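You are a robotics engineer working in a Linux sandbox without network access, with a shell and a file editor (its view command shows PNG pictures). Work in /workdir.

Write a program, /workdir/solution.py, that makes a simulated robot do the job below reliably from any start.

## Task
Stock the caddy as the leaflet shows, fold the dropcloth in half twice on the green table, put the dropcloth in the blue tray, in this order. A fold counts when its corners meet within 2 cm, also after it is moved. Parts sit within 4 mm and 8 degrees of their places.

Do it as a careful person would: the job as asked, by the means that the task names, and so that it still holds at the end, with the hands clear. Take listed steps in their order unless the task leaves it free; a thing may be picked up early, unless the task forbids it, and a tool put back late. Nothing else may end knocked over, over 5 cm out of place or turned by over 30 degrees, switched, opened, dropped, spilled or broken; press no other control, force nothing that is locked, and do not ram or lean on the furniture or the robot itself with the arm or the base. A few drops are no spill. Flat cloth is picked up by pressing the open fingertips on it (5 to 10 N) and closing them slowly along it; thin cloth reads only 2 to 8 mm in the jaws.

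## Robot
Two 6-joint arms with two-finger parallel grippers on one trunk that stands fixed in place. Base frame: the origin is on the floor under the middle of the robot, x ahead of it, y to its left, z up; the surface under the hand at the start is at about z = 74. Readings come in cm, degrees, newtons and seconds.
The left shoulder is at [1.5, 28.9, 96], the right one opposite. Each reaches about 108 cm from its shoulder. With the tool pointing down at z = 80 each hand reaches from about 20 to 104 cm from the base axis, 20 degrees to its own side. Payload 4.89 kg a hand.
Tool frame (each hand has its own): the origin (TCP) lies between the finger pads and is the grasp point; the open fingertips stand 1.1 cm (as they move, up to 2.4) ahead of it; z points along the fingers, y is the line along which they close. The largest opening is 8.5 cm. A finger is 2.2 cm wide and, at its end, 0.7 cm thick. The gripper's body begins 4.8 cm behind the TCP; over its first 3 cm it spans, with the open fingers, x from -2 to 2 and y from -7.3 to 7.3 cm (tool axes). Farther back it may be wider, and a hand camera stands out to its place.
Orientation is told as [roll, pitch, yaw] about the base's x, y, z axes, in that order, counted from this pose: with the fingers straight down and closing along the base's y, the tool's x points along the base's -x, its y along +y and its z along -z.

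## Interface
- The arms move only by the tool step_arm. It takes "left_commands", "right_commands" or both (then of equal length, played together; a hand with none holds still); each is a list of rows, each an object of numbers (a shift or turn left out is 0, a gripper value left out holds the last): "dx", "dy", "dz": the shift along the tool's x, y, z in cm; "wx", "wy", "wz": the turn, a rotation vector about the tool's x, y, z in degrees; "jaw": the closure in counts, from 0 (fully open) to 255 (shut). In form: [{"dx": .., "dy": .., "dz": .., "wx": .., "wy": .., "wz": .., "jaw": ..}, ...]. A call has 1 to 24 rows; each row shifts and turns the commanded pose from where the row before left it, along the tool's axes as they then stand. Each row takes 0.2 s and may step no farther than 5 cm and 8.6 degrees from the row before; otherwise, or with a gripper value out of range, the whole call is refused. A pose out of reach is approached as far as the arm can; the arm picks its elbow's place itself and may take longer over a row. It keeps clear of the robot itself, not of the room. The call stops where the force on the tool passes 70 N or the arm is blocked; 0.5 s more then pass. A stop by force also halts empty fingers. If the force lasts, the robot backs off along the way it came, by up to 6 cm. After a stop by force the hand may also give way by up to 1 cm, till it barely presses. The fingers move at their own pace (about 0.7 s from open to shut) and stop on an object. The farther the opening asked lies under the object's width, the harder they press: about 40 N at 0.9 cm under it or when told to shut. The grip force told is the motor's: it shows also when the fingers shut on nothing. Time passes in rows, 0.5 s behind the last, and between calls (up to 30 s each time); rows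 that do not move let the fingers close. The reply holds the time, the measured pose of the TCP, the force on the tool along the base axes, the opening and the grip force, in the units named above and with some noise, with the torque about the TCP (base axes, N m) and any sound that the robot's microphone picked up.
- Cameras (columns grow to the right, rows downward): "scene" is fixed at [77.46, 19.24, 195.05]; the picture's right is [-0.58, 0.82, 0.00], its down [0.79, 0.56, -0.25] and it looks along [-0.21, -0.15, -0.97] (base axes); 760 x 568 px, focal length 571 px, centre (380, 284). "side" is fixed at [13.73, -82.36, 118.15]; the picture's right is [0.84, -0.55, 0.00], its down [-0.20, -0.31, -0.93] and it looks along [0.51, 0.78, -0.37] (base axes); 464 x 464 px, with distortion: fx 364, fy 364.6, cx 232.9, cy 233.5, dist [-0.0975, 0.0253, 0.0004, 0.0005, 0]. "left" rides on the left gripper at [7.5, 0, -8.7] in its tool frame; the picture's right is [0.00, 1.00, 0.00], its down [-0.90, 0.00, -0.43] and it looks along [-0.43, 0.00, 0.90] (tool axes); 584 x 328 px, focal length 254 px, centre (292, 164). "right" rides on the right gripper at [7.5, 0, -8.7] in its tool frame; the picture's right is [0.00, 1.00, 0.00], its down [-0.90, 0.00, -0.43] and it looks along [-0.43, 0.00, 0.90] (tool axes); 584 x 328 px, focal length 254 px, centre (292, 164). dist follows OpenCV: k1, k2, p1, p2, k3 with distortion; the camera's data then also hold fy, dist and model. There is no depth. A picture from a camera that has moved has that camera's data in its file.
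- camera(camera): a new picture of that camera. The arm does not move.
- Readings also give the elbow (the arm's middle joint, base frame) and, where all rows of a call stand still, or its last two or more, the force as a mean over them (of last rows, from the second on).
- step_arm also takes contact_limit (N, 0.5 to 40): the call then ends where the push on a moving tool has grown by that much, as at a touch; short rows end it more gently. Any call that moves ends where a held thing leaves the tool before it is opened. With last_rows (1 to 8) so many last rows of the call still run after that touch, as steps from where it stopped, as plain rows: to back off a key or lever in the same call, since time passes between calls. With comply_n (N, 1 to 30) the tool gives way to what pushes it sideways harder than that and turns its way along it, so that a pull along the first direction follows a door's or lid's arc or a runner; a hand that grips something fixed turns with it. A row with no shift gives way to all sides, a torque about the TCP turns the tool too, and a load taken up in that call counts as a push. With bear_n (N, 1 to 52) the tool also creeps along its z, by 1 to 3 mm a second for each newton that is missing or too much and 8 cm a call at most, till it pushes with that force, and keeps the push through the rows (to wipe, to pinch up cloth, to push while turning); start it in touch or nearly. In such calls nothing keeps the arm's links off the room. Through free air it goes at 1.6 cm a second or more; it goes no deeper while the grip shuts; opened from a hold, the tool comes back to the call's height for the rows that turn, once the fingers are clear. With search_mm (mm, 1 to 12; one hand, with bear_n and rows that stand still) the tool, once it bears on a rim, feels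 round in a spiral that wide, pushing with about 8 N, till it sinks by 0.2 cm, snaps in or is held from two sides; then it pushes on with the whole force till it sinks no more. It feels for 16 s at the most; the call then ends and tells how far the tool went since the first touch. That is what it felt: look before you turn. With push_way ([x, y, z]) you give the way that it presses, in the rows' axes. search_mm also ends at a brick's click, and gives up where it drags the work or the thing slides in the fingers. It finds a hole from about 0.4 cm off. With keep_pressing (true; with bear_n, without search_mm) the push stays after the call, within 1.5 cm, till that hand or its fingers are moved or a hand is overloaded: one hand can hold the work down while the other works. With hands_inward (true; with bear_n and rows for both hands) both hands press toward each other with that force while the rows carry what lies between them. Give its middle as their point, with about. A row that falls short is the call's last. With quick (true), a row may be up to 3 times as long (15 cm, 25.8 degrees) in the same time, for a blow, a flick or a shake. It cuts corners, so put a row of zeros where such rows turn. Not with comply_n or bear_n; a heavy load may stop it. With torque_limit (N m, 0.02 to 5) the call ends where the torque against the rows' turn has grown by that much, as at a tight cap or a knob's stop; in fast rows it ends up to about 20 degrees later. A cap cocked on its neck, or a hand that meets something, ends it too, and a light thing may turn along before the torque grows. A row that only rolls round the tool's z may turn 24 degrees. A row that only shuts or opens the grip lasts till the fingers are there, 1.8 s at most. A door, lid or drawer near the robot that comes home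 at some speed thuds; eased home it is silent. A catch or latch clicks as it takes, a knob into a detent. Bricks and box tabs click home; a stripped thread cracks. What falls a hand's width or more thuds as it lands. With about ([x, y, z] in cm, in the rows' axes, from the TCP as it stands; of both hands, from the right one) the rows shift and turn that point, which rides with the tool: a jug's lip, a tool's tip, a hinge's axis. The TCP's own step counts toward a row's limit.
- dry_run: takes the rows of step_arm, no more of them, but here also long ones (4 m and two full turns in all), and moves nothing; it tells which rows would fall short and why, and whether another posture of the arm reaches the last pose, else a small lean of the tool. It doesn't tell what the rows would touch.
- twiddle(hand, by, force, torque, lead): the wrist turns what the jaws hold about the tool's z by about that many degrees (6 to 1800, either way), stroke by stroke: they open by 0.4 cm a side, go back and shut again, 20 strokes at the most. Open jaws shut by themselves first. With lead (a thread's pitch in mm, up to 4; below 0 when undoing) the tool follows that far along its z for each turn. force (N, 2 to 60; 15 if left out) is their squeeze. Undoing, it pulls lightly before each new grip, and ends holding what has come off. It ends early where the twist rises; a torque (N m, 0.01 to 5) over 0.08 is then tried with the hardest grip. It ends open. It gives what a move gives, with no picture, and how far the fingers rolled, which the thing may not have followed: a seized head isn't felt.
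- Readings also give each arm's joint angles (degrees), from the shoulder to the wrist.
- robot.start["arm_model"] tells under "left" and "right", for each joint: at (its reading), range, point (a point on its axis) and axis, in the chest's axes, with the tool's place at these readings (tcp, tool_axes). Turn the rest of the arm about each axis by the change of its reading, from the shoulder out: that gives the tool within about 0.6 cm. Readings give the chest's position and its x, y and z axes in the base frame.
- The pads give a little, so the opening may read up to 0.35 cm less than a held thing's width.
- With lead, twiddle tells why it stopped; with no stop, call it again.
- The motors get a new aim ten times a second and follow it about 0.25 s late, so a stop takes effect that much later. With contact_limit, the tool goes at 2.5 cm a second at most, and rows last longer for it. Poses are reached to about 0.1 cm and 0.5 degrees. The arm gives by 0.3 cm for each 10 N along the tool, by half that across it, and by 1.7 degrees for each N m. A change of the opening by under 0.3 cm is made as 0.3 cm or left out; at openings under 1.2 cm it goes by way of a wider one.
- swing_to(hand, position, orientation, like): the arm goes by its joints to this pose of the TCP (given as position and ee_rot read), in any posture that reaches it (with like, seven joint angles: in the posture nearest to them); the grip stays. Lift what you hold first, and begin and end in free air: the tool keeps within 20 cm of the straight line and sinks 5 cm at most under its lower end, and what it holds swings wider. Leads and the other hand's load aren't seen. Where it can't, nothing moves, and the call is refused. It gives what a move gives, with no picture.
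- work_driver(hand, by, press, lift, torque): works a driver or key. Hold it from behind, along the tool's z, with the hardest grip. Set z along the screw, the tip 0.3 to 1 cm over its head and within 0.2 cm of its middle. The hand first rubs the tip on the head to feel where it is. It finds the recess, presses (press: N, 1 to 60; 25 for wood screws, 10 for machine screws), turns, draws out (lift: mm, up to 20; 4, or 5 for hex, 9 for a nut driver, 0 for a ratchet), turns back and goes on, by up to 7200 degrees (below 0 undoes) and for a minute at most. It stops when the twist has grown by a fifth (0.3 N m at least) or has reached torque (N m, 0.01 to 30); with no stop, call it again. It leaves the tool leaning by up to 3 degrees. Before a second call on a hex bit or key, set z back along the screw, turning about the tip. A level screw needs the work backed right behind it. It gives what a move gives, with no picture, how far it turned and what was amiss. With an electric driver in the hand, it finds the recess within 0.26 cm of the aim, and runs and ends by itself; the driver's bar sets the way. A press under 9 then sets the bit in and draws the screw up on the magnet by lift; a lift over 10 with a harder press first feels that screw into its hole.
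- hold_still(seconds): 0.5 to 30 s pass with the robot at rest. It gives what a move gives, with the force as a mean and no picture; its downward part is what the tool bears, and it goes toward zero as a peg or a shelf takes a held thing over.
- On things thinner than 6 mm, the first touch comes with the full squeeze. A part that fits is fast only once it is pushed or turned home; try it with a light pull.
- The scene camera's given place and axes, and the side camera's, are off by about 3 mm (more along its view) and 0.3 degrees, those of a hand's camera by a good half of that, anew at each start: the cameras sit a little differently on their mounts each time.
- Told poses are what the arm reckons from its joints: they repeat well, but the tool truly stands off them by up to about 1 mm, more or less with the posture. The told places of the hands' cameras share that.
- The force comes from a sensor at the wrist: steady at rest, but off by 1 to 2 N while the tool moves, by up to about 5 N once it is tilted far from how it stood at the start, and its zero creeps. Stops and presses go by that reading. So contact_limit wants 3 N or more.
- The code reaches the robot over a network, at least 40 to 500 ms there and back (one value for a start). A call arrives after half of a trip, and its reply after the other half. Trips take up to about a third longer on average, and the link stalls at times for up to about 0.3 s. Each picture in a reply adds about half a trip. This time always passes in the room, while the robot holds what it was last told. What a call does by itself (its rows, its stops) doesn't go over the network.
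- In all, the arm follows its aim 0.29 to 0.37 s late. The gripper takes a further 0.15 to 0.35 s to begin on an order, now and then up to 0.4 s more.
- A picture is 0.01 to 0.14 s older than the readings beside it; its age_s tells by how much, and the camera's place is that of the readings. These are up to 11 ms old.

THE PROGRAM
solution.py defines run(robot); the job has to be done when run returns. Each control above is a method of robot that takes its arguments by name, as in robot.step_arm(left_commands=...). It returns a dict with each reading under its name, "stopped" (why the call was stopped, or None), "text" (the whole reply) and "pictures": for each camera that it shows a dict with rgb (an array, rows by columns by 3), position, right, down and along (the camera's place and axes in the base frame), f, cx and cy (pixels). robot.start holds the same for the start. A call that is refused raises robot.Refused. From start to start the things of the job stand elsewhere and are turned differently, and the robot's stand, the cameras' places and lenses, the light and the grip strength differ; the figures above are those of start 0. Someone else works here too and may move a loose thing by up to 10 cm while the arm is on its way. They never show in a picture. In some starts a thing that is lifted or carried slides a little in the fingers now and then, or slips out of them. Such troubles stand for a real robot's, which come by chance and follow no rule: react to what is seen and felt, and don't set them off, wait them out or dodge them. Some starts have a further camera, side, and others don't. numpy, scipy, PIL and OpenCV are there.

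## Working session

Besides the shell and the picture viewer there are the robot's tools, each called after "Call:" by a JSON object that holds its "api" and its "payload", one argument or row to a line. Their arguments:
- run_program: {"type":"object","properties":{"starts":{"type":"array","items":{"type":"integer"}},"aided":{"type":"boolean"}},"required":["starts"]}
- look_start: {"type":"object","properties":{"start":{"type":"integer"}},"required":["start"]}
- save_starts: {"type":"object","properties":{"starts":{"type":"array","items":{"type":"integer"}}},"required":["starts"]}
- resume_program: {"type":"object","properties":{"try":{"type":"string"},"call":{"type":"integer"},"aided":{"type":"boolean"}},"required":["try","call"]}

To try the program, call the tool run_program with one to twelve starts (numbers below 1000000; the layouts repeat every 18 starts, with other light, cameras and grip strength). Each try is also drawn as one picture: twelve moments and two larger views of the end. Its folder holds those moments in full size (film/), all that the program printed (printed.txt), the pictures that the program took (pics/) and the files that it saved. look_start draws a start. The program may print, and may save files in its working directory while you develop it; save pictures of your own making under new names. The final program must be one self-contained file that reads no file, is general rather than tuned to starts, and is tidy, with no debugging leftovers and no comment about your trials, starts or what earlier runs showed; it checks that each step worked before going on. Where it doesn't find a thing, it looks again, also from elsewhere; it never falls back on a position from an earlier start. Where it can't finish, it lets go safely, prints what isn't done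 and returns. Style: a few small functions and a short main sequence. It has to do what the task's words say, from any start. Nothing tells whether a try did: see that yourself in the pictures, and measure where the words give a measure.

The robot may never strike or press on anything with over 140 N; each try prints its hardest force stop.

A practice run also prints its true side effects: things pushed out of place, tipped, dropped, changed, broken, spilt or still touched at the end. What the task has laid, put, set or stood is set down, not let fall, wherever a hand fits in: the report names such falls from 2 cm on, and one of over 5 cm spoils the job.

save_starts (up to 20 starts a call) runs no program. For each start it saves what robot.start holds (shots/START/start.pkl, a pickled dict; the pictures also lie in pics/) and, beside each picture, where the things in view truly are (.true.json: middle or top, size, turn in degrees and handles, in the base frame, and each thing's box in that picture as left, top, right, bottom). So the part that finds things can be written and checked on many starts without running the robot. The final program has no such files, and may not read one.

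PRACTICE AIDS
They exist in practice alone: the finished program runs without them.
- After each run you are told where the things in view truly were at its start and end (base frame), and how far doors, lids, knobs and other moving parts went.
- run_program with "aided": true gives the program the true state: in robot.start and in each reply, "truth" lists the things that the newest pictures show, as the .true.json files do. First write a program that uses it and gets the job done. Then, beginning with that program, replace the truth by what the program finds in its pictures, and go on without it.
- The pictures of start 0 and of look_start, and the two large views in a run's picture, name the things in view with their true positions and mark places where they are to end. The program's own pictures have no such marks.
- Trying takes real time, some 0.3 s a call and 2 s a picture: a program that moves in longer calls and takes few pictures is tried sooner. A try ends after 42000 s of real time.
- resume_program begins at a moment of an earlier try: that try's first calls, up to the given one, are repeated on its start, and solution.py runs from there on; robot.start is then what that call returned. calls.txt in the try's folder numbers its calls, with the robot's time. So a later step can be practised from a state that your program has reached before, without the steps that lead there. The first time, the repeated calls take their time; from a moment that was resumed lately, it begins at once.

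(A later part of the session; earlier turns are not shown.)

```bash
cd /workdir && cat src/p1_core.py src/p6_cloth.py
```

```text
"""Stock the paint caddy, fold the dropcloth twice and lay it in the blue tray.

Lengths are in cm, angles in degrees and forces in N. Places are in the base frame.
"""
from collections import namedtuple
from itertools import islice, product

import cv2
import numpy as np
from scipy.spatial.transform import Rotation

HANDS = LEFT, RIGHT = "left", "right"
SIDE, OTHER = {LEFT: 1, RIGHT: -1}, {LEFT: RIGHT, RIGHT: LEFT}
SHOULDER = {LEFT: np.array([6.0, 42.0]), RIGHT: np.array([6.0, -42.0])}
TABLE = 74.0
CAMERA_MOUNT = np.array([7.5, 0.0, -8.8])


class Setback(Exception):
    """A step did not work out; it may be tried again."""


class Unfinished(Exception):
    """A step of the job could not be done."""


# ---------------------------------------------------------------- geometry

Pose = namedtuple("Pose", "place axes")
Solid = namedtuple("Solid", "xy yaw half radius bottom top lean", defaults=[0])


def vec(*values):
    return np.hstack(values).astype(float)


def norm(vectors):
    return np.linalg.norm(vectors, axis=-1)


def unit(vectors):
    return vectors / np.maximum(norm(vectors), 1e-9)[..., None]


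def wrap(angle, period=360):
    return (angle + period / 2) % period - period / 2


def heading(direction):
    return np.degrees(np.arctan2(direction[1], direction[0]))


def toward(angle):
    return vec(np.cos(np.radians(angle)), np.sin(np.radians(angle)))


def turn(rotation_vector):
    return Rotation.from_rotvec(rotation_vector, degrees=True).as_matrix()


def spin(yaw):
    return turn([0, 0, yaw])


def tool_axes(yaw=0, pitch=0, roll=0):
    """Axes of a tool that points down at zero angles."""
    return spin(yaw) @ turn([0, pitch, 0]) @ turn([roll, 0, 0]) @ np.diag([-1.0, 1.0, -1.0])


def turn_between(axes, other):
    return Rotation.from_matrix(axes.T @ other).as_rotvec(degrees=True)


def compose(outer, inner):
    return Pose(outer.place + outer.axes @ inner.place, outer.axes @ inner.axes)


def relative(origin, pose):
    return Pose(origin.axes.T @ (pose.place - origin.place), origin.axes.T @ pose.axes)


def shifted(pose, shift):
    return Pose(pose.place + shift, pose.axes)


def at_height(pose, z):
    return Pose(vec(pose.place[:2], z), pose.axes)


def between(start, end, share):
    return Pose(start.place + (end.place - start.place) * share,
                start.axes @ turn(turn_between(start.axes, end.axes) * share))


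def spread_out(pose, points):
    """Points given in a pose's own frame, in the base frame."""
    return pose.place + points @ pose.axes.T


def placed(points, xy, yaw, z=0.0):
    return points @ spin(yaw).T + vec(xy, z)


def gap(points, solids):
    """Distance from each point to the nearest upright rounded box, negative inside one."""
    nearest = np.full(points.shape[:-1], 99.0)
    for solid in solids:
        offset = points[..., :2] - solid.xy - (points[..., 2:] - solid.bottom) * (solid.lean, 0)
        beyond = np.abs(offset @ spin(solid.yaw)[:2, :2]) - solid.half
        side = norm(np.maximum(beyond, 0)) + np.minimum(beyond.max(-1), 0) - solid.radius
        height = np.maximum(points[..., 2] - solid.top, solid.bottom - points[..., 2])
        nearest = np.minimum(nearest, np.maximum(side, height))
    return nearest


def ring(radius, z, x=0.0, y=0.0, count=48):
    """A level circle as edge pieces, each a point and its neighbour along the edge."""
    angle = np.linspace(0, 2 * np.pi, count, endpoint=False)[:, None] + [0, 0.01]
    return np.stack([x + radius * np.cos(angle), y + radius * np.sin(angle), z + 0 * angle], -1)


def line(start, end, spacing=0.4):
    """A straight edge as edge pieces."""
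    start, end = vec(*start), vec(*end)
    count = max(2, round(norm(end - start) / spacing))
    share = np.linspace(0, 1, count + 2)[1:-1, None] + [0, 0.001]
    return start + share[..., None] * (end - start)


def frame(half_x, half_y, z, x=0.0, y=0.0):
    """A level rectangle as edge pieces."""
    corners = [(x + i * half_x, y + j * half_y, z) for i, j in ((1, 1), (-1, 1), (-1, -1), (1, -1))]
    return np.concatenate([line(corners[k - 1], corners[k]) for k in range(4)])


# ---------------------------------------------------------------- the gripper's shape

def fingertip(width):
    """How far the fingertips stand ahead of the TCP at this opening."""
    return float(np.interp(width, [0, 1.8, 3.1, 4.5, 5.8, 7.2, 8.5], [2.47, 2.47, 2.38, 2.24, 1.97, 1.6, 1.13]))


def finger_sections(width):
    """Corners of cross-sections through both fingers, in the tool frame."""
    tip, inner, knuckle = fingertip(width), width / 2, 6.3 + 0.14 * width
    sections = [(tip, 1.1, inner, inner + 0.75), (tip - 0.7, 1.1, inner, inner + 1.35),
                (tip - 2.2, 1.1, inner, inner + 1.35), (tip - 3.8, 1.1, inner, inner + 1.35),
                (tip - 4.7, 1.9, inner, inner + 3.1), (-4.8, 1.9, 0.7, (inner + 3.1 + knuckle) / 2),
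                (-6.7, 1.9, 0, knuckle), (-9.6, 1.9, 0, knuckle)]
    return np.array([[[(x, side * y, z) for x in (-half, half) for y in (near, far)]
                      for z, half, near, far in sections] for side in (-1, 1)])


def hand_points(width):
    """Points on the outside of the gripper, its camera and the wrist, in the tool frame."""
    corners = finger_sections(width).reshape(-1, 4, 3)
    fingers = [(corners[:, i] + corners[:, j]) / 2 for i in range(4) for j in range(i, 4)]
    wrist = [ring(4.3, z, count=12)[:, 0] for z in (-8, -12, -16, -20, -25, -30)]
    camera = list(product((-5.3, 6, 8, 10), (-2.2, 0, 2.2), (-8, -12)))
    return np.concatenate(fingers + wrist + [camera])


def forearm_room(hand, tool, solids):
    """How far the forearm's end keeps from the solids; it comes down low when the tool leans outward."""
    wrist = tool.place - 24.2 * tool.axes[:, 2]
    out = wrist[:2] - SHOULDER[hand]
    across = vec(toward(heading(out) + SIDE[hand] * np.degrees(np.arcsin(min(1, 13.4 / norm(out)))) + 90), 0)
    joint = wrist - 10 * unit(np.cross(tool.axes[:, 2], across))
    return gap(joint + across * SIDE[hand] * vec(-4, 1, 6, 11, 16)[:, None], solids).min() - 8


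# ---------------------------------------------------------------- moving

def row_between(start, end):
    step = vec(relative(start, end).place, turn_between(start.axes, end.axes))
    return dict(zip(("dx", "dy", "dz", "wx", "wy", "wz"), step.tolist()))


def jaw_counts(width):
    return int(np.clip(round((8.52 - width) / 0.0334), 0, 255))


class Arms:
    """Both arms, with the poses they were last told and their latest readings."""

    def __init__(self, robot):
        self.robot, self.reading = robot, robot.start
        self.aim = {hand: self.pose(hand) for hand in (LEFT, RIGHT)}
        self.camera_error = {hand: np.zeros(6) for hand in (LEFT, RIGHT)}

    def pose(self, hand):
        return Pose(vec(*self.reading[hand + "_position"]), tool_axes(*self.reading[hand + "_ee_rot"][::-1]))

    def width(self, hand):
        return self.reading[hand + "_grip_width"]

    def squeeze(self, hand):
        return self.reading[hand + "_grip_force"]

    def force(self, hand):
        return vec(*self.reading[hand + "_ft_force"])

    def look(self, hand):
        data = self.robot.camera(camera=hand)["pictures"][hand]
        return Picture(data, self.pose(hand), self.width(hand)).correct(self.camera_error[hand])

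    def reaches(self, ways):
        """Whether the hands can pass through their lists of poses."""
        rows = {hand + "_commands": [row_between(*pair) for pair in zip([self.aim[hand]] + way, way)]
                for hand, way in ways.items()}
        try:
            return "short" not in self.robot.dry_run(**rows)["text"]
        except self.robot.Refused:
            return False

    def send(self, rows, **options):
        self.reading = self.robot.step_arm(**{hand + "_commands": rows[hand] for hand in rows}, **options)
        note(self.reading, rows, options)

    def follow(self, ways, step=4.5, width=None, **options):
        """Move the hands together through their lists of poses; tells whether they got to the end."""
        if not self.reaches(ways):
            raise Setback("a pose is out of reach")
        tracks = {hand: [self.aim[hand]] for hand in ways}
        for leg, stride in enumerate(np.broadcast_to(step, len(next(iter(ways.values()))))):
            ends = {hand: (tracks[hand][-1], way[leg]) for hand, way in ways.items()}
            count = 1 + int(max(max(norm(b.place - a.place) / stride, norm(turn_between(a.axes, b.axes)) / 8)
                                for a, b in ends.values()))
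            for hand in ways:
                tracks[hand] += [between(*ends[hand], (k + 1) / count) for k in range(count)]
        for first in range(1, len(next(iter(tracks.values()))), 24):
            pieces = {hand: [self.aim[hand]] + track[first:first + 24] for hand, track in tracks.items()}
            jaw = {} if width is None else {"jaw": jaw_counts(width)}
            self.send({hand: [row_between(*pair) | jaw for pair in zip(piece, piece[1:])]
                       for hand, piece in pieces.items()}, **options)
            if not all([self.arrived(hand, piece[-1]) for hand, piece in pieces.items()]):
                return False
        return True

    def arrived(self, hand, aim):
        """Bring the hand's aim up to date after a call, and tell whether the hand got there."""
        pose = self.pose(hand)
        miss = max(norm(pose.place - aim.place), norm(turn_between(pose.axes, aim.axes)) / 4)
        failed = bool(self.reading["stopped"]) or miss > 1.2
        self.aim[hand] = pose if failed or (miss > 0.2 and norm(self.force(hand)) < 2.5) else aim
        return not failed

    def go(self, ways, **options):
        """Like follow, for moves that nothing should stop."""
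        if not self.follow(ways, **options):
            raise Setback(self.reading["stopped"] or "a move fell short")

    def move(self, hand, *poses, **options):
        self.go({hand: list(poses)}, **options)

    def feel(self, hand, *poses, limit=6, step=0.45):
        """Move slowly and stop at a touch; tells whether the way was free."""
        return self.follow({hand: list(poses)}, step=step, contact_limit=limit)

    def grip(self, hands, width):
        self.send({hand: [{"jaw": jaw_counts(width)}] for hand in hands})

    def view(self, hand, eye, yaw=0, pitch=15, width=None):
        """A picture from eye, or from as near to it as the arm reaches."""
        for lean, back in ((0, 0), (12, 0), (24, 2), (24, 8), (36, 14)):
            axes = tool_axes(yaw, pitch - lean)
            pose = Pose(vec(*eye) - (back, 0, 0) - axes @ CAMERA_MOUNT, axes)
            if self.reaches({hand: [pose]}):
                self.move(hand, pose, width=width)
                break
        return self.look(hand)



# ---------------------------------------------------------------- holding the cloth

OPENING = 5.5
Pinch = namedtuple("Pinch", "xy inward axes opening")
Plan = namedtuple("Plan", "hold lifting laying")
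V = dict(force=8, force2=8, force3=9, w1=5.0, w2=5.0, w3=5.0, depth=3.6, inset=2.0, tilt=25, dip=9, low=1.2)


class Missed(Setback):
    """A pinch has caught no cloth."""


def lane(bench):
    """The y of the middle of the free table between the caddy and the tray."""
    return min((bench.caddy[1] + 13.6 + corners_of(bench.tray)[:, 1].min()) / 2, bench.caddy[1] + 41)


def obstacles(bench):
    """The things on the table; of the tray, its four walls."""
    half = bench.tray.half + bench.tray.radius
    walls = [bench.tray._replace(xy=placed(vec(side * (half - 0.3) * axis, 0), bench.tray.xy, bench.tray.yaw)[:2],
                                 half=(half - 0.3) * axis[::-1], radius=0.3) for axis in np.eye(2) for side in (-1, 1)]
    return bench.solids()[1:] + walls


def has_room(arms, bench, ways):
    """Whether the hands keep clear of the table, of the things on it and of each other on their ways."""
    outside, solids = hand_points(4.5), obstacles(bench)
    tools = {hand: [between(*pair, share) for pair in zip([arms.aim[hand]] + way, way) for share in (0.25, 0.5, 0.75, 1)]
             for hand, way in ways.items()}
    hands = np.array([[spread_out(tool, outside) for tool in way] for way in tools.values()])
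    return (hands[..., outside[:, 2] < -2, 2].min() > TABLE + 0.5 and gap(hands, solids).min() > 0.5
            and all(forearm_room(hand, tool, solids) > 0.5 for hand in tools for tool in tools[hand][3::4])
            and (len(hands) == 1 or norm(hands[0][:, ::2, None] - hands[1][:, None, ::2]).min() > 4))


def possible(arms, bench, ways):
    return has_room(arms, bench, ways) and arms.reaches(ways)


def lies_clear(bench, end, direction, length, width):
    """Whether cloth of this size that reaches back from a place would lie on the free table."""
    border = placed(frame(length / 2, width / 2, TABLE + 1, -length / 2)[:, 0], end, heading(direction))
    return gap(border, obstacles(bench)).min() > 0.8 and border[:, 0].min() > bench.corner[0] + 1


def look_down(arms, targets, height):
    """Pictures of the table around a target for each hand."""
    ways = {}
    for hand, xy in targets.items():
        rise(arms, hand)
        for pitch, lower in ((15, 0), (5, 0), (-5, 0), (-15, 0), (-25, 0), (-35, 0), (28, 0), (15, 10)):
            axes = tool_axes(0, pitch)
            eye = vec(xy - (height * np.tan(np.radians(13 - pitch)), 0), TABLE + height - lower)
            if arms.reaches({hand: [Pose(eye - axes @ CAMERA_MOUNT, axes)]}):
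                ways[hand] = [Pose(eye - axes @ CAMERA_MOUNT, axes)]
                break
    if ways:
        arms.go(ways, width=1.5)
    return [arms.look(hand) for hand in targets]


def park(arms, bench, hand):
    """Take a hand out of the other one's way."""
    rise(arms, hand)
    arms.move(hand, Pose(vec(42, lane(bench) + SIDE[hand] * 50, 112), tool_axes()))


def find_tray(arms, bench):
    pictures, tray = [], None
    for shift in ((0, 0), (-10, 0), (14, 0), (0, 12), (0, -12)):
        pictures += look_down(arms, {LEFT: (tray.xy if tray else bench.corner + (28, 100)) + shift}, 45)
        tray = see_tray(pictures, bench)
        if tray and np.abs(tray.half - (14.9, 10.9)).max() < 0.6:
            bench.tray = tray._replace(half=tray.half - 0.6)
            note("tray", tray)
            return
    raise Unfinished("the blue tray was not found")


def look_at_cloth(arms, bench):
    """The cloth's outline, from as many views as it takes to see all of it."""
    pictures, sheet = [], None
    centre = vec(bench.caddy[0] + 8, lane(bench))
    for shift in ((0, 0), (12, 0), (-11, 0), (0, 14), (0, -14)):
        pictures += look_down(arms, {hand: centre + shift + (0, SIDE[hand] * 15) for hand in HANDS}, 50)
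        sheet = see_cloth(pictures, bench)
        if sheet and sheet.whole:
            break
    if sheet is None:
        raise Unfinished("the cloth is not on the table")
    note("sheet", sheet.area, sheet.whole, [(tip.xy, tip.flaw) for tip in sheet.tips if tip.flaw < 1.2], truth(arms, "seen") is None)
< truncated lines 367-412 >
...eading(inward) - 90 - near, 180)), opening)


def pinch_tip(tip, near):
    return pinch_at(tip.xy + tip.inward * (1.4 + OPENING / 2), tip.inward, near)


def kept(arms, hand, yaw):
    """The hold that a hand has already, as a pinch."""
    return Pinch(fingertips_of(arms, hand)[0], vec(0, 0), tool_axes(yaw), 0)


def approach(tool, pinch):
    """The way from a pose down to a pinch; it keeps to its own side at first."""
    low = fingertips_at(pinch.xy, 0, pinch.axes, pinch.opening)
    x, y, z = tool.place - low.place
    return [shifted(low, offset) for offset in ((0.2 * x, 0.6 * y, max(0.6 * z, 14)), (0, 0, 13), (0, 0, 3), (0, 0, 1.5), (0, 0, 0))]


def retreat(hand, tool):
    """The way out of the cloth that a hand has laid down."""
    out = shifted(tool, (0, 0, 1.2) - 3.5 * tool.axes[:, 2])
    x, y, z = spread_out(out, vec(0, 0, fingertip(0)))
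    return [out, reaching(hand, vec(x, y), z - TABLE + 12, tool_axes(heading(tool.axes[:, 1]) - 90))]


def holds_cloth(arms, hand):
    return 0.08 < arms.width(hand) < 2.5 and arms.squeeze(hand) > 2


def in_turn(stages):
    return {hand: [stage[hand] for stage in stages] for hand in stages[0]}


class Hold:
    """Pinches of one or both hands that carry the cloth as one, and the swing that they are to give it."""

    def __init__(self, pinches, swing, rise=0, stretch=0):
        self.pinches, self.swing = pinches, swing
        ends = [pinch.xy for pinch in pinches.values()]
        self.middle, self.span = np.mean(ends, axis=0), np.hypot(norm(ends[0] - ends[-1]), rise) + stretch
        self.sides = {hand: unit(end - self.middle) / 2 for hand, end in zip(pinches, ends)}

    def at(self, xy, height, share=1, tilt=(0, 0)):
        """The hands' poses with the middle between their fingertips at a place, after a share of the swing."""
        swing = spin(self.swing * share)
        return {hand: reaching(hand, xy + swing[:2, :2] @ self.sides[hand] * self.span, height, tipped(swing @ pinch.axes, tilt))
                for hand, pinch in self.pinches.items()}

    def lifting(self, xy, height):
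        """Stages that lift the cloth and swing it to hang at a place."""
        return [self.at(self.middle + (xy - self.middle) * share, min(height, limit), share)
                for share, limit in ((0, 28), (0.3, 50), (0.65, height), (1, height))]

    def drawing(self, bench, start, end, hang, low, tilt=0):
        """Stages that draw the hanging cloth onto the table, so that all its layers trail straight behind the hands.

        Where it hangs beyond the table's near edge, that edge sweeps it back; elsewhere it touches down at a glance.
        """
        direction = unit(end - start)
        beyond = start[0] < bench.corner[0] - 4
        opening = [(0, hang - V["dip"])] if beyond else [(0, hang + 2), (12, hang - 3)]
        return ([self.at(start + direction * ahead, height) for ahead, height in opening]
                + [self.at(end - direction * back, low + rest, 1, -direction * tilt) for back, rest in ((4, 1.5), (0, 0))])

    def ways(self, arms, stages):
        """The hands' ways down to their pinches and on through the stages."""
        return {hand: (approach(arms.aim[hand], pinch) if pinch.opening else [arms.aim[hand]] * 5) + [stage[hand] for stage in stages]
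                + retreat(hand, stages[-1][hand]) for hand, pinch in self.pinches.items()}


def nudge(arms, rows):
    """Play rows as they are, and keep the aims up to date."""
    arms.send(rows)
    for hand in rows:
        shift = vec(0, 0, sum(row.get("dz", 0) for row in rows[hand]))
        arms.aim[hand] = arms.pose(hand) if arms.reading["stopped"] else compose(arms.aim[hand], Pose(shift, np.eye(3)))


def closing_rows(opening):
    """Rows that shut the fingers slowly with their tips kept on the table."""
    widths = [*np.arange(opening, 1.3, -0.45), 0]
    shifts = [{"dz": fingertip(before) - fingertip(after)} for before, after in zip(widths, widths[1:])]
    return [shift | {"jaw": jaw_counts(width)} for shift, width in zip([{}] + shifts + [{}] * 2, widths[1:] + [0] * 3)]


def take_hold(arms, pinches, force):
    """Press the open fingertips on the cloth and gather it between them."""
    opening = next(iter(pinches.values())).opening
    ways = {hand: approach(arms.aim[hand], pinch) for hand, pinch in pinches.items()}
    arms.go({hand: way[:-1] for hand, way in ways.items()}, step=(4.8, 4.8, 3.5, 1.6), width=opening)
    if V.get("pics"): [arms.look(hand) for hand in pinches]
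    idle = {hand: arms.force(hand)[2] for hand in pinches}
    arms.follow({hand: way[-1:] for hand, way in ways.items()}, step=0.35, contact_limit=force + 4)
    for _ in range(6):
        lack = {hand: force + idle[hand] - arms.force(hand)[2] for hand in pinches}
        if max(map(abs, lack.values())) < 2.5:
            break
        nudge(arms, {hand: [{"dz": 0.03 * lack[hand]}, {}, {}] for hand in pinches})
    for _ in range(3):
        nudge(arms, {hand: closing_rows(opening) for hand in pinches})
        opening = min(map(arms.width, pinches))
        if not arms.reading["stopped"]:
            break
    arms.follow({hand: [shifted(arms.aim[hand], (0, 0, 2.5))] for hand in pinches}, step=1)
    note("PINCH", [(hand[0], pinch.xy, pinch.inward, arms.width(hand), arms.squeeze(hand)) for hand, pinch in pinches.items()])
    if V.get("pics"): [arms.look(hand) for hand in pinches]; truth(arms, "pinched")
    if not all(holds_cloth(arms, hand) for hand in pinches):
        raise Missed("the fingers did not get hold of the cloth")


def let_go_of_cloth(arms, hands):
    note("RELEASE", [(hand[0], *fingertips_of(arms, hand), arms.width(hand)) for hand in hands])
    arms.grip(hands, 3.2)
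    arms.go({hand: retreat(hand, arms.aim[hand]) for hand in hands}, step=(1.5, 4), width=4.5)


def lead(arms, stages, step):
    """Move the hands that hold the cloth through stages."""
    arms.go(in_turn(stages), step=step)
    if not all(holds_cloth(arms, hand) for hand in stages[0]):
        raise Setback("the cloth has slipped out of the fingers")


def handle(arms, bench, plans, force=8):
    """Pinch the cloth, lift it and lay it by the first plan that has room and is in reach; returns that plan."""
    plan = next((plan for plan in plans if possible(arms, bench, plan.hold.ways(arms, plan.lifting + plan.laying))), None)
    if plan is None:
        raise Setback("there is no room to handle the cloth")
    note("PLAN", plans.__name__, [pinch.xy for pinch in plan.hold.pinches.values()], plan.hold.swing, plan.hold.span, [pose.place for pose in plan.lifting[-1].values()], [pose.place for pose in plan.laying[-1].values()])
    take_hold(arms, {hand: pinch for hand, pinch in plan.hold.pinches.items() if pinch.opening}, force)
    lead(arms, plan.lifting, 3.8)
    [arms.look(hand) for hand in list(plan.hold.pinches)[:2 if V.get("pics") else 1]]; truth(arms, "hung")
    for stage in plan.laying if V.get("pics") else ():
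        lead(arms, [stage], 2.5); [arms.look(hand) for hand in plan.hold.pinches]; truth(arms, "stage")
    if not V.get("pics"): lead(arms, plan.laying, 2.5)
    return plan


def put_down(arms, bench):
    """After a setback: lay whatever the hands still hold of the cloth on the free table."""
    hands = [hand for hand in HANDS if holds_cloth(arms, hand)]
    for hand in set(HANDS) - set(hands):
        arms.grip([hand], 3.2)
        park(arms, bench, hand)
    if hands:
        hold = Hold({hand: kept(arms, hand, heading(arms.aim[hand].axes[:, 1]) - 90) for hand in hands}, 0)
        height = max(22, *(fingertips_of(arms, hand)[1] for hand in hands))
        middle = vec(bench.caddy[0] + 10, lane(bench))
        arms.go(in_turn([hold.at(hold.middle, height), hold.at(middle - (8, 0), height), hold.at(middle + (10, 0), 6)]), step=3)
        let_go_of_cloth(arms, hands)


# ---------------------------------------------------------------- opening the cloth

def reachable(arms, bench, hand, pinch):
    return possible(arms, bench, {hand: approach(arms.aim[hand], pinch)})


def trailing_plans(arms, bench, sheet, hand):
    """Ways for one hand to hang the cloth from a tip and draw it over the table, so that its lowest corner trails."""
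    side = SIDE[hand]
    for tip in sorted(sheet.tips, key=lambda tip: -tip.quality - side * tip.xy[1] / 50):
        pinch = pinch_tip(tip, -30 * side)
        for inset in (0, 5, 10) if reachable(arms, bench, hand, pinch) else ():
            start = vec(bench.caddy[0] - 9 + inset, lane(bench) - side * (13 - inset))
            end = bench.caddy[:2] + ((40 - inset, 58) if hand == LEFT else (30, 26))
            hold = Hold({hand: pinch}, wrap(heading(end - start) - heading(pinch.axes[:, 1]), 180))
            laying = [hold.at(end + (start - end) * share, height) for share, height in ((0.8, 48), (0.15, 20), (0, 15))]
            yield Plan(hold, hold.lifting(start, 58), laying)


def draughts(bench, span):
    """Starts, ends and hanging lengths for laying cloth from two hands this far apart, the longest draws first."""
    cx, cy, _ = bench.caddy
    if span > 36:
        for near, far, side in product((-18, -12, -6, 0), (30, 26), (0, 3)):
            yield vec(max(cx + near, 25), lane(bench) + side), vec(cx + far, lane(bench) + side), 37
        return
    for far, facing, side in product(np.arange(max(cx + 40, 79), cx + 25, -3), (0, 7, 14), range(36, 54, 3)):
        end, direction = vec(far, cy + side), toward(facing)
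        if lies_clear(bench, end - 3 * direction, direction, min(45, far - cx + 5), CLOTH_WIDTH):
            yield end - direction * min(55, far - 26), end, 46


def spreading_plans(arms, bench, sheet, holder, on_corner):
    """Ways for the free hand to take a trailing corner, and for both hands to lay the cloth so that the others trail.

    The best corner is the other end of the holder's short edge; failing that, the farthest one.
    """
    hand, (xy, height) = OTHER[holder], fingertips_of(arms, holder)

    def worth(tip):
        distance = norm(tip.xy - xy)
        return distance - 5 * min(tip.flaw, 2) + 40 * (on_corner and 24 < distance < 35 and tip.flaw < 1.2)

    tips = sorted((tip for tip in sheet.tips if norm(tip.xy - xy) > 21), key=worth, reverse=True)
    for tip, flip in product(tips, (0, 180)):
        across = heading(SIDE[holder] * (xy - tip.xy - 4 * tip.inward))
        pinch = pinch_tip(tip, wrap(across - 90) / 2 + flip)
        if reachable(arms, bench, hand, pinch):
            for start, end, hang in draughts(bench, np.hypot(norm(xy - pinch.xy), height)):
                swing = wrap(heading(end - start) + 90 - across)
                hold = Hold({holder: kept(arms, holder, -swing / 2), hand: pinch}, swing, height, 1)
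                laying = [hold.at(start + (end - start) * share, 5 + rest * (hang - 5)) for share, rest in ((0.25, 0.85), (0.93, 0.06), (1, 0))]
                yield Plan(hold, hold.lifting(start, hang + 4), laying)


def open_out(arms, bench, sheet):
    """Pass the cloth from corner to corner between the hands till a short edge lies flat."""
    holder = RIGHT if norm(sheet.middle - SHOULDER[LEFT]) > 88 else LEFT
    park(arms, bench, OTHER[holder])
    handle(arms, bench, trailing_plans(arms, bench, sheet, holder))
    passes = 0
    for _ in range(8):
        sheet = look_past(arms, bench, holder)
        if find_hem(sheet) is not None:
            break
        try:
            handle(arms, bench, spreading_plans(arms, bench, sheet, holder, passes > 0))
            holder, passes = OTHER[holder], passes + 1
        except Missed as setback:
            print(f"opening the cloth: {setback}")
        let_go_of_cloth(arms, [OTHER[holder]])
    let_go_of_cloth(arms, [holder])


# ---------------------------------------------------------------- folding the cloth

def folding_plans(bench, ends, length, opening, lanes, finish):
    """Ways to pinch both ends of a fold line, hang the cloth doubled from it and draw it back onto the table."""
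    along, hang = unit(ends[0] - ends[1]), (length - opening) / 2
    across, edge = toward(heading(along) - 90), bench.corner[0]
    for near, y, yaws, tilt in product((0, 3, 8), lanes, ((90, -90), (90, 90), (-90, 90), (-90, -90)), (V["tilt"], 10)):
        start, end = vec(max(edge - 7, 19) + near, y), vec(finish, y)
        hold = Hold({hand: pinch_at(point - SIDE[hand] * V["inset"] * along, across, yaw + heading(across), opening)
                     for hand, point, yaw in zip(HANDS, ends, yaws)}, -heading(across), 0, 0.4)
        if lies_clear(bench, end + (3, 0), vec(1, 0), finish - edge, norm(ends[0] - ends[1]) + 1):
            yield Plan(hold, hold.lifting(start, hang + 5), hold.drawing(bench, start, end, hang, V["low"], tilt))


def fold_lengthwise(arms, bench, hem):
    """Make the first fold, half the cloth's length from the hem."""
    ends = hem + toward(heading(hem[0] - hem[1]) - 90) * CLOTH_LENGTH / 2
    finish = np.clip(62, bench.corner[0] + 29, bench.corner[0] + 36)
    handle(arms, bench, folding_plans(bench, ends, CLOTH_LENGTH, V["w1"], lane(bench) + vec(0, 2, -2), finish), V["force"])
    let_go_of_cloth(arms, HANDS)


def sides_of(sheet):
    """The corners of a folded cloth: near left and near right, far left and far right."""
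    corners, misfit = fit_rectangle(sheet.outline)
    note("rectangle", corners, norm(corners - np.roll(corners, 1, 0)), misfit)
    pairs = corners[np.argsort(corners[:, 0])].reshape(2, 2, 2)
    return np.array([pair[np.argsort(-pair[:, 1])] for pair in pairs])


def fold_across(arms, bench, sheet):
    """Make the second fold, and lay it in line with the tray."""
    lanes = bench.caddy[1] + vec(31, 34, 37, 40)
    in_line = bench.tray.xy[0] + (bench.tray.xy[1] - lanes[0]) * np.tan(np.radians(bench.tray.yaw)) / 2
    finish = np.clip(in_line + 6, max(bench.corner[0] + 21, 48), min(bench.corner[0] + 36, 72))
    handle(arms, bench, folding_plans(bench, sides_of(sheet).mean(1)[::-1], CLOTH_WIDTH, V["w2"], lanes, finish), V["force2"])
    let_go_of_cloth(arms, HANDS)


def carrying_plans(bench, sheet):
    """Ways for the left hand to draw the folded cloth by its left side over the tray's rim."""
    left, right = sides_of(sheet).mean(0)
    inward, way = unit(right - left), toward(bench.tray.yaw + 90)
    for near in (0, 180):
        hold = Hold({LEFT: pinch_at(left + inward * V["depth"], inward, near, V["w3"])}, wrap(heading(way) - heading(-inward)))
        aside = toward(bench.tray.yaw) * np.clip((left - bench.tray.xy) @ toward(bench.tray.yaw), -3, 3)
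        stages = [hold.at(bench.tray.xy + aside + way * ahead, height) for ahead, height in ((-16, 6.5), (-8, 6.5), (3, 2.5), (7.5, 1))]
        yield Plan(hold, [hold.at(hold.middle - 3 * inward, 3.5, 0)], stages)


def put_in_tray(arms, bench, sheet):
    park(arms, bench, RIGHT)
    handle(arms, bench, carrying_plans(bench, sheet), V["force3"])
    arms.grip([LEFT], 3.2)
    arms.move(LEFT, shifted(arms.aim[LEFT], (0, 0, 12)), step=2)
```

```bash
cd /workdir && sed -n 88,142p src/p6_cloth.py; cat src/p5_sheet.py src/p9_main.py
```

```text
        pictures += look_down(arms, {hand: centre + shift + (0, SIDE[hand] * 15) for hand in HANDS}, 50)
        sheet = see_cloth(pictures, bench)
        if sheet and sheet.whole:
            break
    if sheet is None:
        raise Unfinished("the cloth is not on the table")
    note("sheet", sheet.area, sheet.whole, [(tip.xy, tip.flaw) for tip in sheet.tips if tip.flaw < 1.2], truth(arms, "seen") is None)
    return sheet


def look_past(arms, bench, holder):
    """The cloth that trails behind the hand that holds it, as seen by the other hand."""
    hand, pictures = OTHER[holder], []
    for back in (23, 42):
        target = vec(max(fingertips_of(arms, holder)[0][0] - back, 30), lane(bench) + SIDE[hand] * 5)
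        pictures += look_down(arms, {hand: target}, 54)
        pictures[-1].hide(spread_out(arms.aim[holder], hand_points(1)))
    sheet = see_cloth(pictures, bench)
    if sheet is None:
        raise Setback("the cloth does not lie where it was drawn")
    note("sheet", sheet.area, sheet.whole, [(tip.xy, tip.flaw) for tip in sheet.tips if tip.flaw < 1.2], truth(arms, "seen") is None)
    return sheet


def fingertips_of(arms, hand):
    """The place of a hand's shut fingertips, and their height over the table."""
    point = spread_out(arms.aim[hand], vec(0, 0, fingertip(0)))
    return point[:2], point[2] - TABLE


def fingertips_at(xy, height, axes, opening=0.0):
    """The tool pose with the fingertips' lowest edge at this height over the table."""
    return Pose(vec(xy, TABLE + height + 1.1 * abs(axes[2, 0])) - axes[:, 2] * fingertip(opening), axes)


def tipped(axes, swing):
    """Tool axes with the fingers swung toward a level direction, by as many degrees as that is long."""
    return turn([swing[1], -swing[0], 0]) @ axes


def reaching(hand, xy, height, axes):
    """Like fingertips_at, but with the fingers swung outward or inward as far as the arm needs to get there."""
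    out = xy - SHOULDER[hand]
    for lean in range(0, 50, 3):
        cos, sin = toward(lean)
        if np.hypot(norm(out) - 26.7 * sin - 10 * cos, TABLE + height - 96 + 26.7 * cos - 10 * sin) < 80:
            break
    return fingertips_at(xy, height, tipped(axes, unit(out) * (lean - 2.3 * max(0, 30 - norm(out)))))


def pinch_at(xy, inward, near, opening=OPENING):
    """A pinch that closes along a direction; of its two possible yaws it has the one nearer to near."""
    return Pinch(xy, inward, tool_axes(near + wrap(heading(inward) - 90 - near, 180)), opening)




# ---------------------------------------------------------------- seeing the cloth and the tray

CELL = 0.2
CLOTH_LENGTH, CLOTH_WIDTH = 50.0, 35.0
Tip = namedtuple("Tip", "xy inward quality flaw")
Sheet = namedtuple("Sheet", "outline area middle tips whole")


def corners_of(solid):
    half = solid.half + solid.radius
    return np.array([placed(vec(half * signs, z), solid.xy + ((z - solid.bottom) * solid.lean, 0), solid.yaw)
                     for signs in product((-1, 1), repeat=2) for z in (solid.bottom, solid.top)])


def cloth_evidence(picture, grid):
    """Positive where the picture shows cloth, negative where it shows something else, NaN where it shows nothing.

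    The cloth is more orange than the table, except where it is overexposed.
    """
    image = cv2.GaussianBlur(picture.rgb, (0, 0), 0.8)
    colours = sample(image, picture.pixels(grid))
    warmth, exposure = tint(colours)[..., :2] @ (1, -0.5), colours[..., 0] / max(np.percentile(image[..., 0], 99.5), 222)
    seen = picture.shows(grid) & (colours[..., 0] > 22)
    plain = seen & (exposure < 0.95) & (warmth > -0.25)
    if plain.sum() < 500:
        return np.full(warmth.shape, np.nan)
    limit = np.percentile(warmth[plain], 10) + np.interp(exposure, (0.8, 0.93, 0.97), (0.155, 0.115, 0))
    return np.where(seen, warmth - limit, np.nan)


def largest_patch(mask, grid):
    """The outline of the largest patch of a mask on a level grid, in even steps of CELL; None if there is none."""
    def border(image):
        return max(cv2.findContours(image, cv2.RETR_EXTERNAL, cv2.CHAIN_APPROX_NONE)[0], key=cv2.contourArea, default=None)

    contour = border(cv2.morphologyEx(mask.astype(np.uint8), cv2.MORPH_OPEN, np.ones((3, 3), np.uint8)))
    if contour is None or cv2.contourArea(contour) * CELL ** 2 < 25:
        return None
    patch = cv2.fillPoly(np.zeros(mask.shape, np.uint8), [contour], 1)
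    contour = border(cv2.morphologyEx(patch, cv2.MORPH_CLOSE, cv2.getStructuringElement(cv2.MORPH_ELLIPSE, (15, 15))))
    points = grid[contour[:, 0, 1], contour[:, 0, 0], :2]
    points = sum(np.roll(points, k, 0) for k in (-1, 0, 1)) / 3
    along = np.cumsum(norm(points - np.roll(points, 1, 0)))
    steps = np.arange(0, along[-1], CELL)
    return np.stack([np.interp(steps, along, values, period=along[-1]) for values in points.T], -1)


def fit_corner(outline, index):
    """Where the straight legs on both sides of an outline's point cross, and how far they are from a flat corner."""
    legs = [outline[(index + side * np.arange(7, 40)) % len(outline)] for side in (-1, 1)]
    normals = np.array([np.linalg.svd(leg - leg.mean(0))[2][1] for leg in legs])
    levels = [leg @ normal for leg, normal in zip(legs, normals)]
    crossing = np.linalg.lstsq(normals, np.mean(levels, axis=1))[0]
    return crossing, max(np.ptp(levels, axis=1).max() / 2, norm(outline - crossing).min() - 0.2, 3 * abs(normals[0] @ normals[1]))


def find_tips(outline):
    """The points where an outline comes to a tip; the quality tells how much each is like a true corner."""
    def legs(length):
        return [(np.roll(outline, side * round(length / CELL), 0) - outline) @ (1, 1j) for side in (-1, 1)]

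    def angles(length):
        ahead, behind = legs(length)
        return np.degrees(np.angle(behind / ahead)) % 360

    blunt = angles(1.6) + angles(3.5)
    likeness = np.mean([np.exp(-((angles(length) - 93) / 22) ** 2) for length in (1.6, 3.5, 7, 12)], axis=0)
    halfway = np.degrees(np.angle(legs(5)[0])) + angles(5) / 2
    tips = []
    for index in np.argsort(blunt)[:(blunt < 290).sum()]:
        if all(norm(outline[index] - tip.xy) > 4 for tip in tips):
            corner, flaw = fit_corner(outline, index)
            tips.append(Tip(corner if flaw < 0.6 else outline[index], toward(halfway[index]), likeness[index], flaw))
    return tips


def straight_run(outline, start, side):
    """How far an outline runs straight on from one of its points: the point where that ends."""
    points = np.roll(outline[::side], -norm(outline[::side] - start).argmin(), 0)
    for count in range(min(len(points) // 2, 270), 10, -3):
        if np.abs((points[:count] - start) @ toward(heading(points[count] - start) + 90)).max() < 1:
            break
    return points[count]


def find_hem(sheet):
    """The left and right corner of a short edge that lies flat and single on the robot's side of the cloth, or None."""
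    for left, right in product([tip.xy for tip in sheet.tips if tip.flaw < 0.9], repeat=2):
        inward = toward(heading(left - right) - 90)
        if abs(norm(left - right) - CLOTH_WIDTH) < 1.6 and inward[0] > 0.8 and norm(straight_run(sheet.outline, left, 1) - right) < 3.5:
            runs = [(straight_run(sheet.outline, corner, side) - corner) @ inward for corner, side in ((left, -1), (right, 1))]
            note("hem", left, right, runs)
            if min(runs) > 8 and (max(runs) > 29 or sheet.area > 1100):
                return np.array([left, right])
    return None


def see_cloth(pictures, bench):
    """The cloth's outline on the table, or None."""
    grid = level_grid(bench.corner + (33.5, 66), (33, 38), TABLE + 0.2, CELL)
    for picture in pictures:
        for solid in bench.furniture()[1:] + [bench.stocked_caddy()]:
            picture.hide(corners_of(solid._replace(radius=0.7)))
    evidence = np.fmin.reduce([cloth_evidence(picture, grid) for picture in pictures])
    outline = largest_patch(evidence > 0, grid)
    if outline is None:
        return None
    shape = cv2.moments(outline.astype(np.float32))
    unseen = cv2.dilate(np.isnan(evidence).astype(np.uint8), np.ones((5, 5), np.uint8))
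    hidden = outline[unseen[tuple(np.round((outline - grid[0, 0, :2]) / CELL).astype(int).T)] > 0]
    tips = [tip for tip in find_tips(outline) if not (norm(hidden - tip.xy) < 1.5).any()]
    return Sheet(outline, shape["m00"], vec(shape["m10"], shape["m01"]) / shape["m00"], tips, len(hidden) * CELL < 4)


def blueness(picture, grid):
    """How much bluer than the table the picture is on a grid, NaN where it shows nothing."""
    colours = sample(cv2.GaussianBlur(picture.rgb, (0, 0), 0.8), picture.pixels(grid)) + 4
    blue = np.where(picture.shows(grid), np.log(colours[..., 2] / colours[..., 1]), np.nan)
    return blue - np.nanpercentile(blue, 15)


def see_tray(pictures, bench):
    """The blue tray as far as it is seen, with its long side along its own x; None if it is not seen."""
    grid = level_grid(bench.corner + (35, 98), (33, 28), TABLE + 4, CELL)
    outline = largest_patch(np.fmin.reduce([blueness(picture, grid) for picture in pictures]) > 0.16, grid)
    if outline is None:
        return None
    middle, size, yaw = cv2.minAreaRect(outline.astype(np.float32))
    return Solid(vec(*middle), wrap(yaw + 90 * (size[1] > size[0]), 180), np.sort(size)[::-1] / 2 - 2, 2, TABLE, TABLE + 4)


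def fit_rectangle(outline):
    """The corners, anticlockwise, of the four straight edges that best follow an outline, and its worst misfit."""
    corners = cv2.boxPoints(cv2.minAreaRect(outline.astype(np.float32))).astype(float)
    for _ in range(2):
        sides = np.roll(corners, -1, 0) - corners
        offsets = (outline[:, None] - corners) @ (1, 1j) / (unit(sides) @ (1, 1j))
        nearest, lines = np.abs(offsets.imag).argmin(1), []
        for k in range(4):
            points = outline[nearest == k].astype(np.float32)
            if len(points) < 10:
                return corners, 99.0
            dx, dy, x, y = cv2.fitLine(points, cv2.DIST_HUBER, 0.3, 0.01, 0.01)[:, 0]
            lines.append((-dy, dx, dy * x - dx * y))
        crossings = np.cross(np.roll(lines, 1, 0), lines)
        corners = crossings[:, :2] / crossings[:, 2:]
    return corners, max(np.abs(offsets.imag).min(1).max(), 0.7 * norm(outline[:, None] - corners).min(0).max())

# ---------------------------------------------------------------- the job

def run(robot):
    arms = Arms(robot)
    arms.move(LEFT, Pose(vec(45, 45, 108), tool_axes()))
    bench = study_bench(arms)
    stock_caddy(arms, bench)
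```

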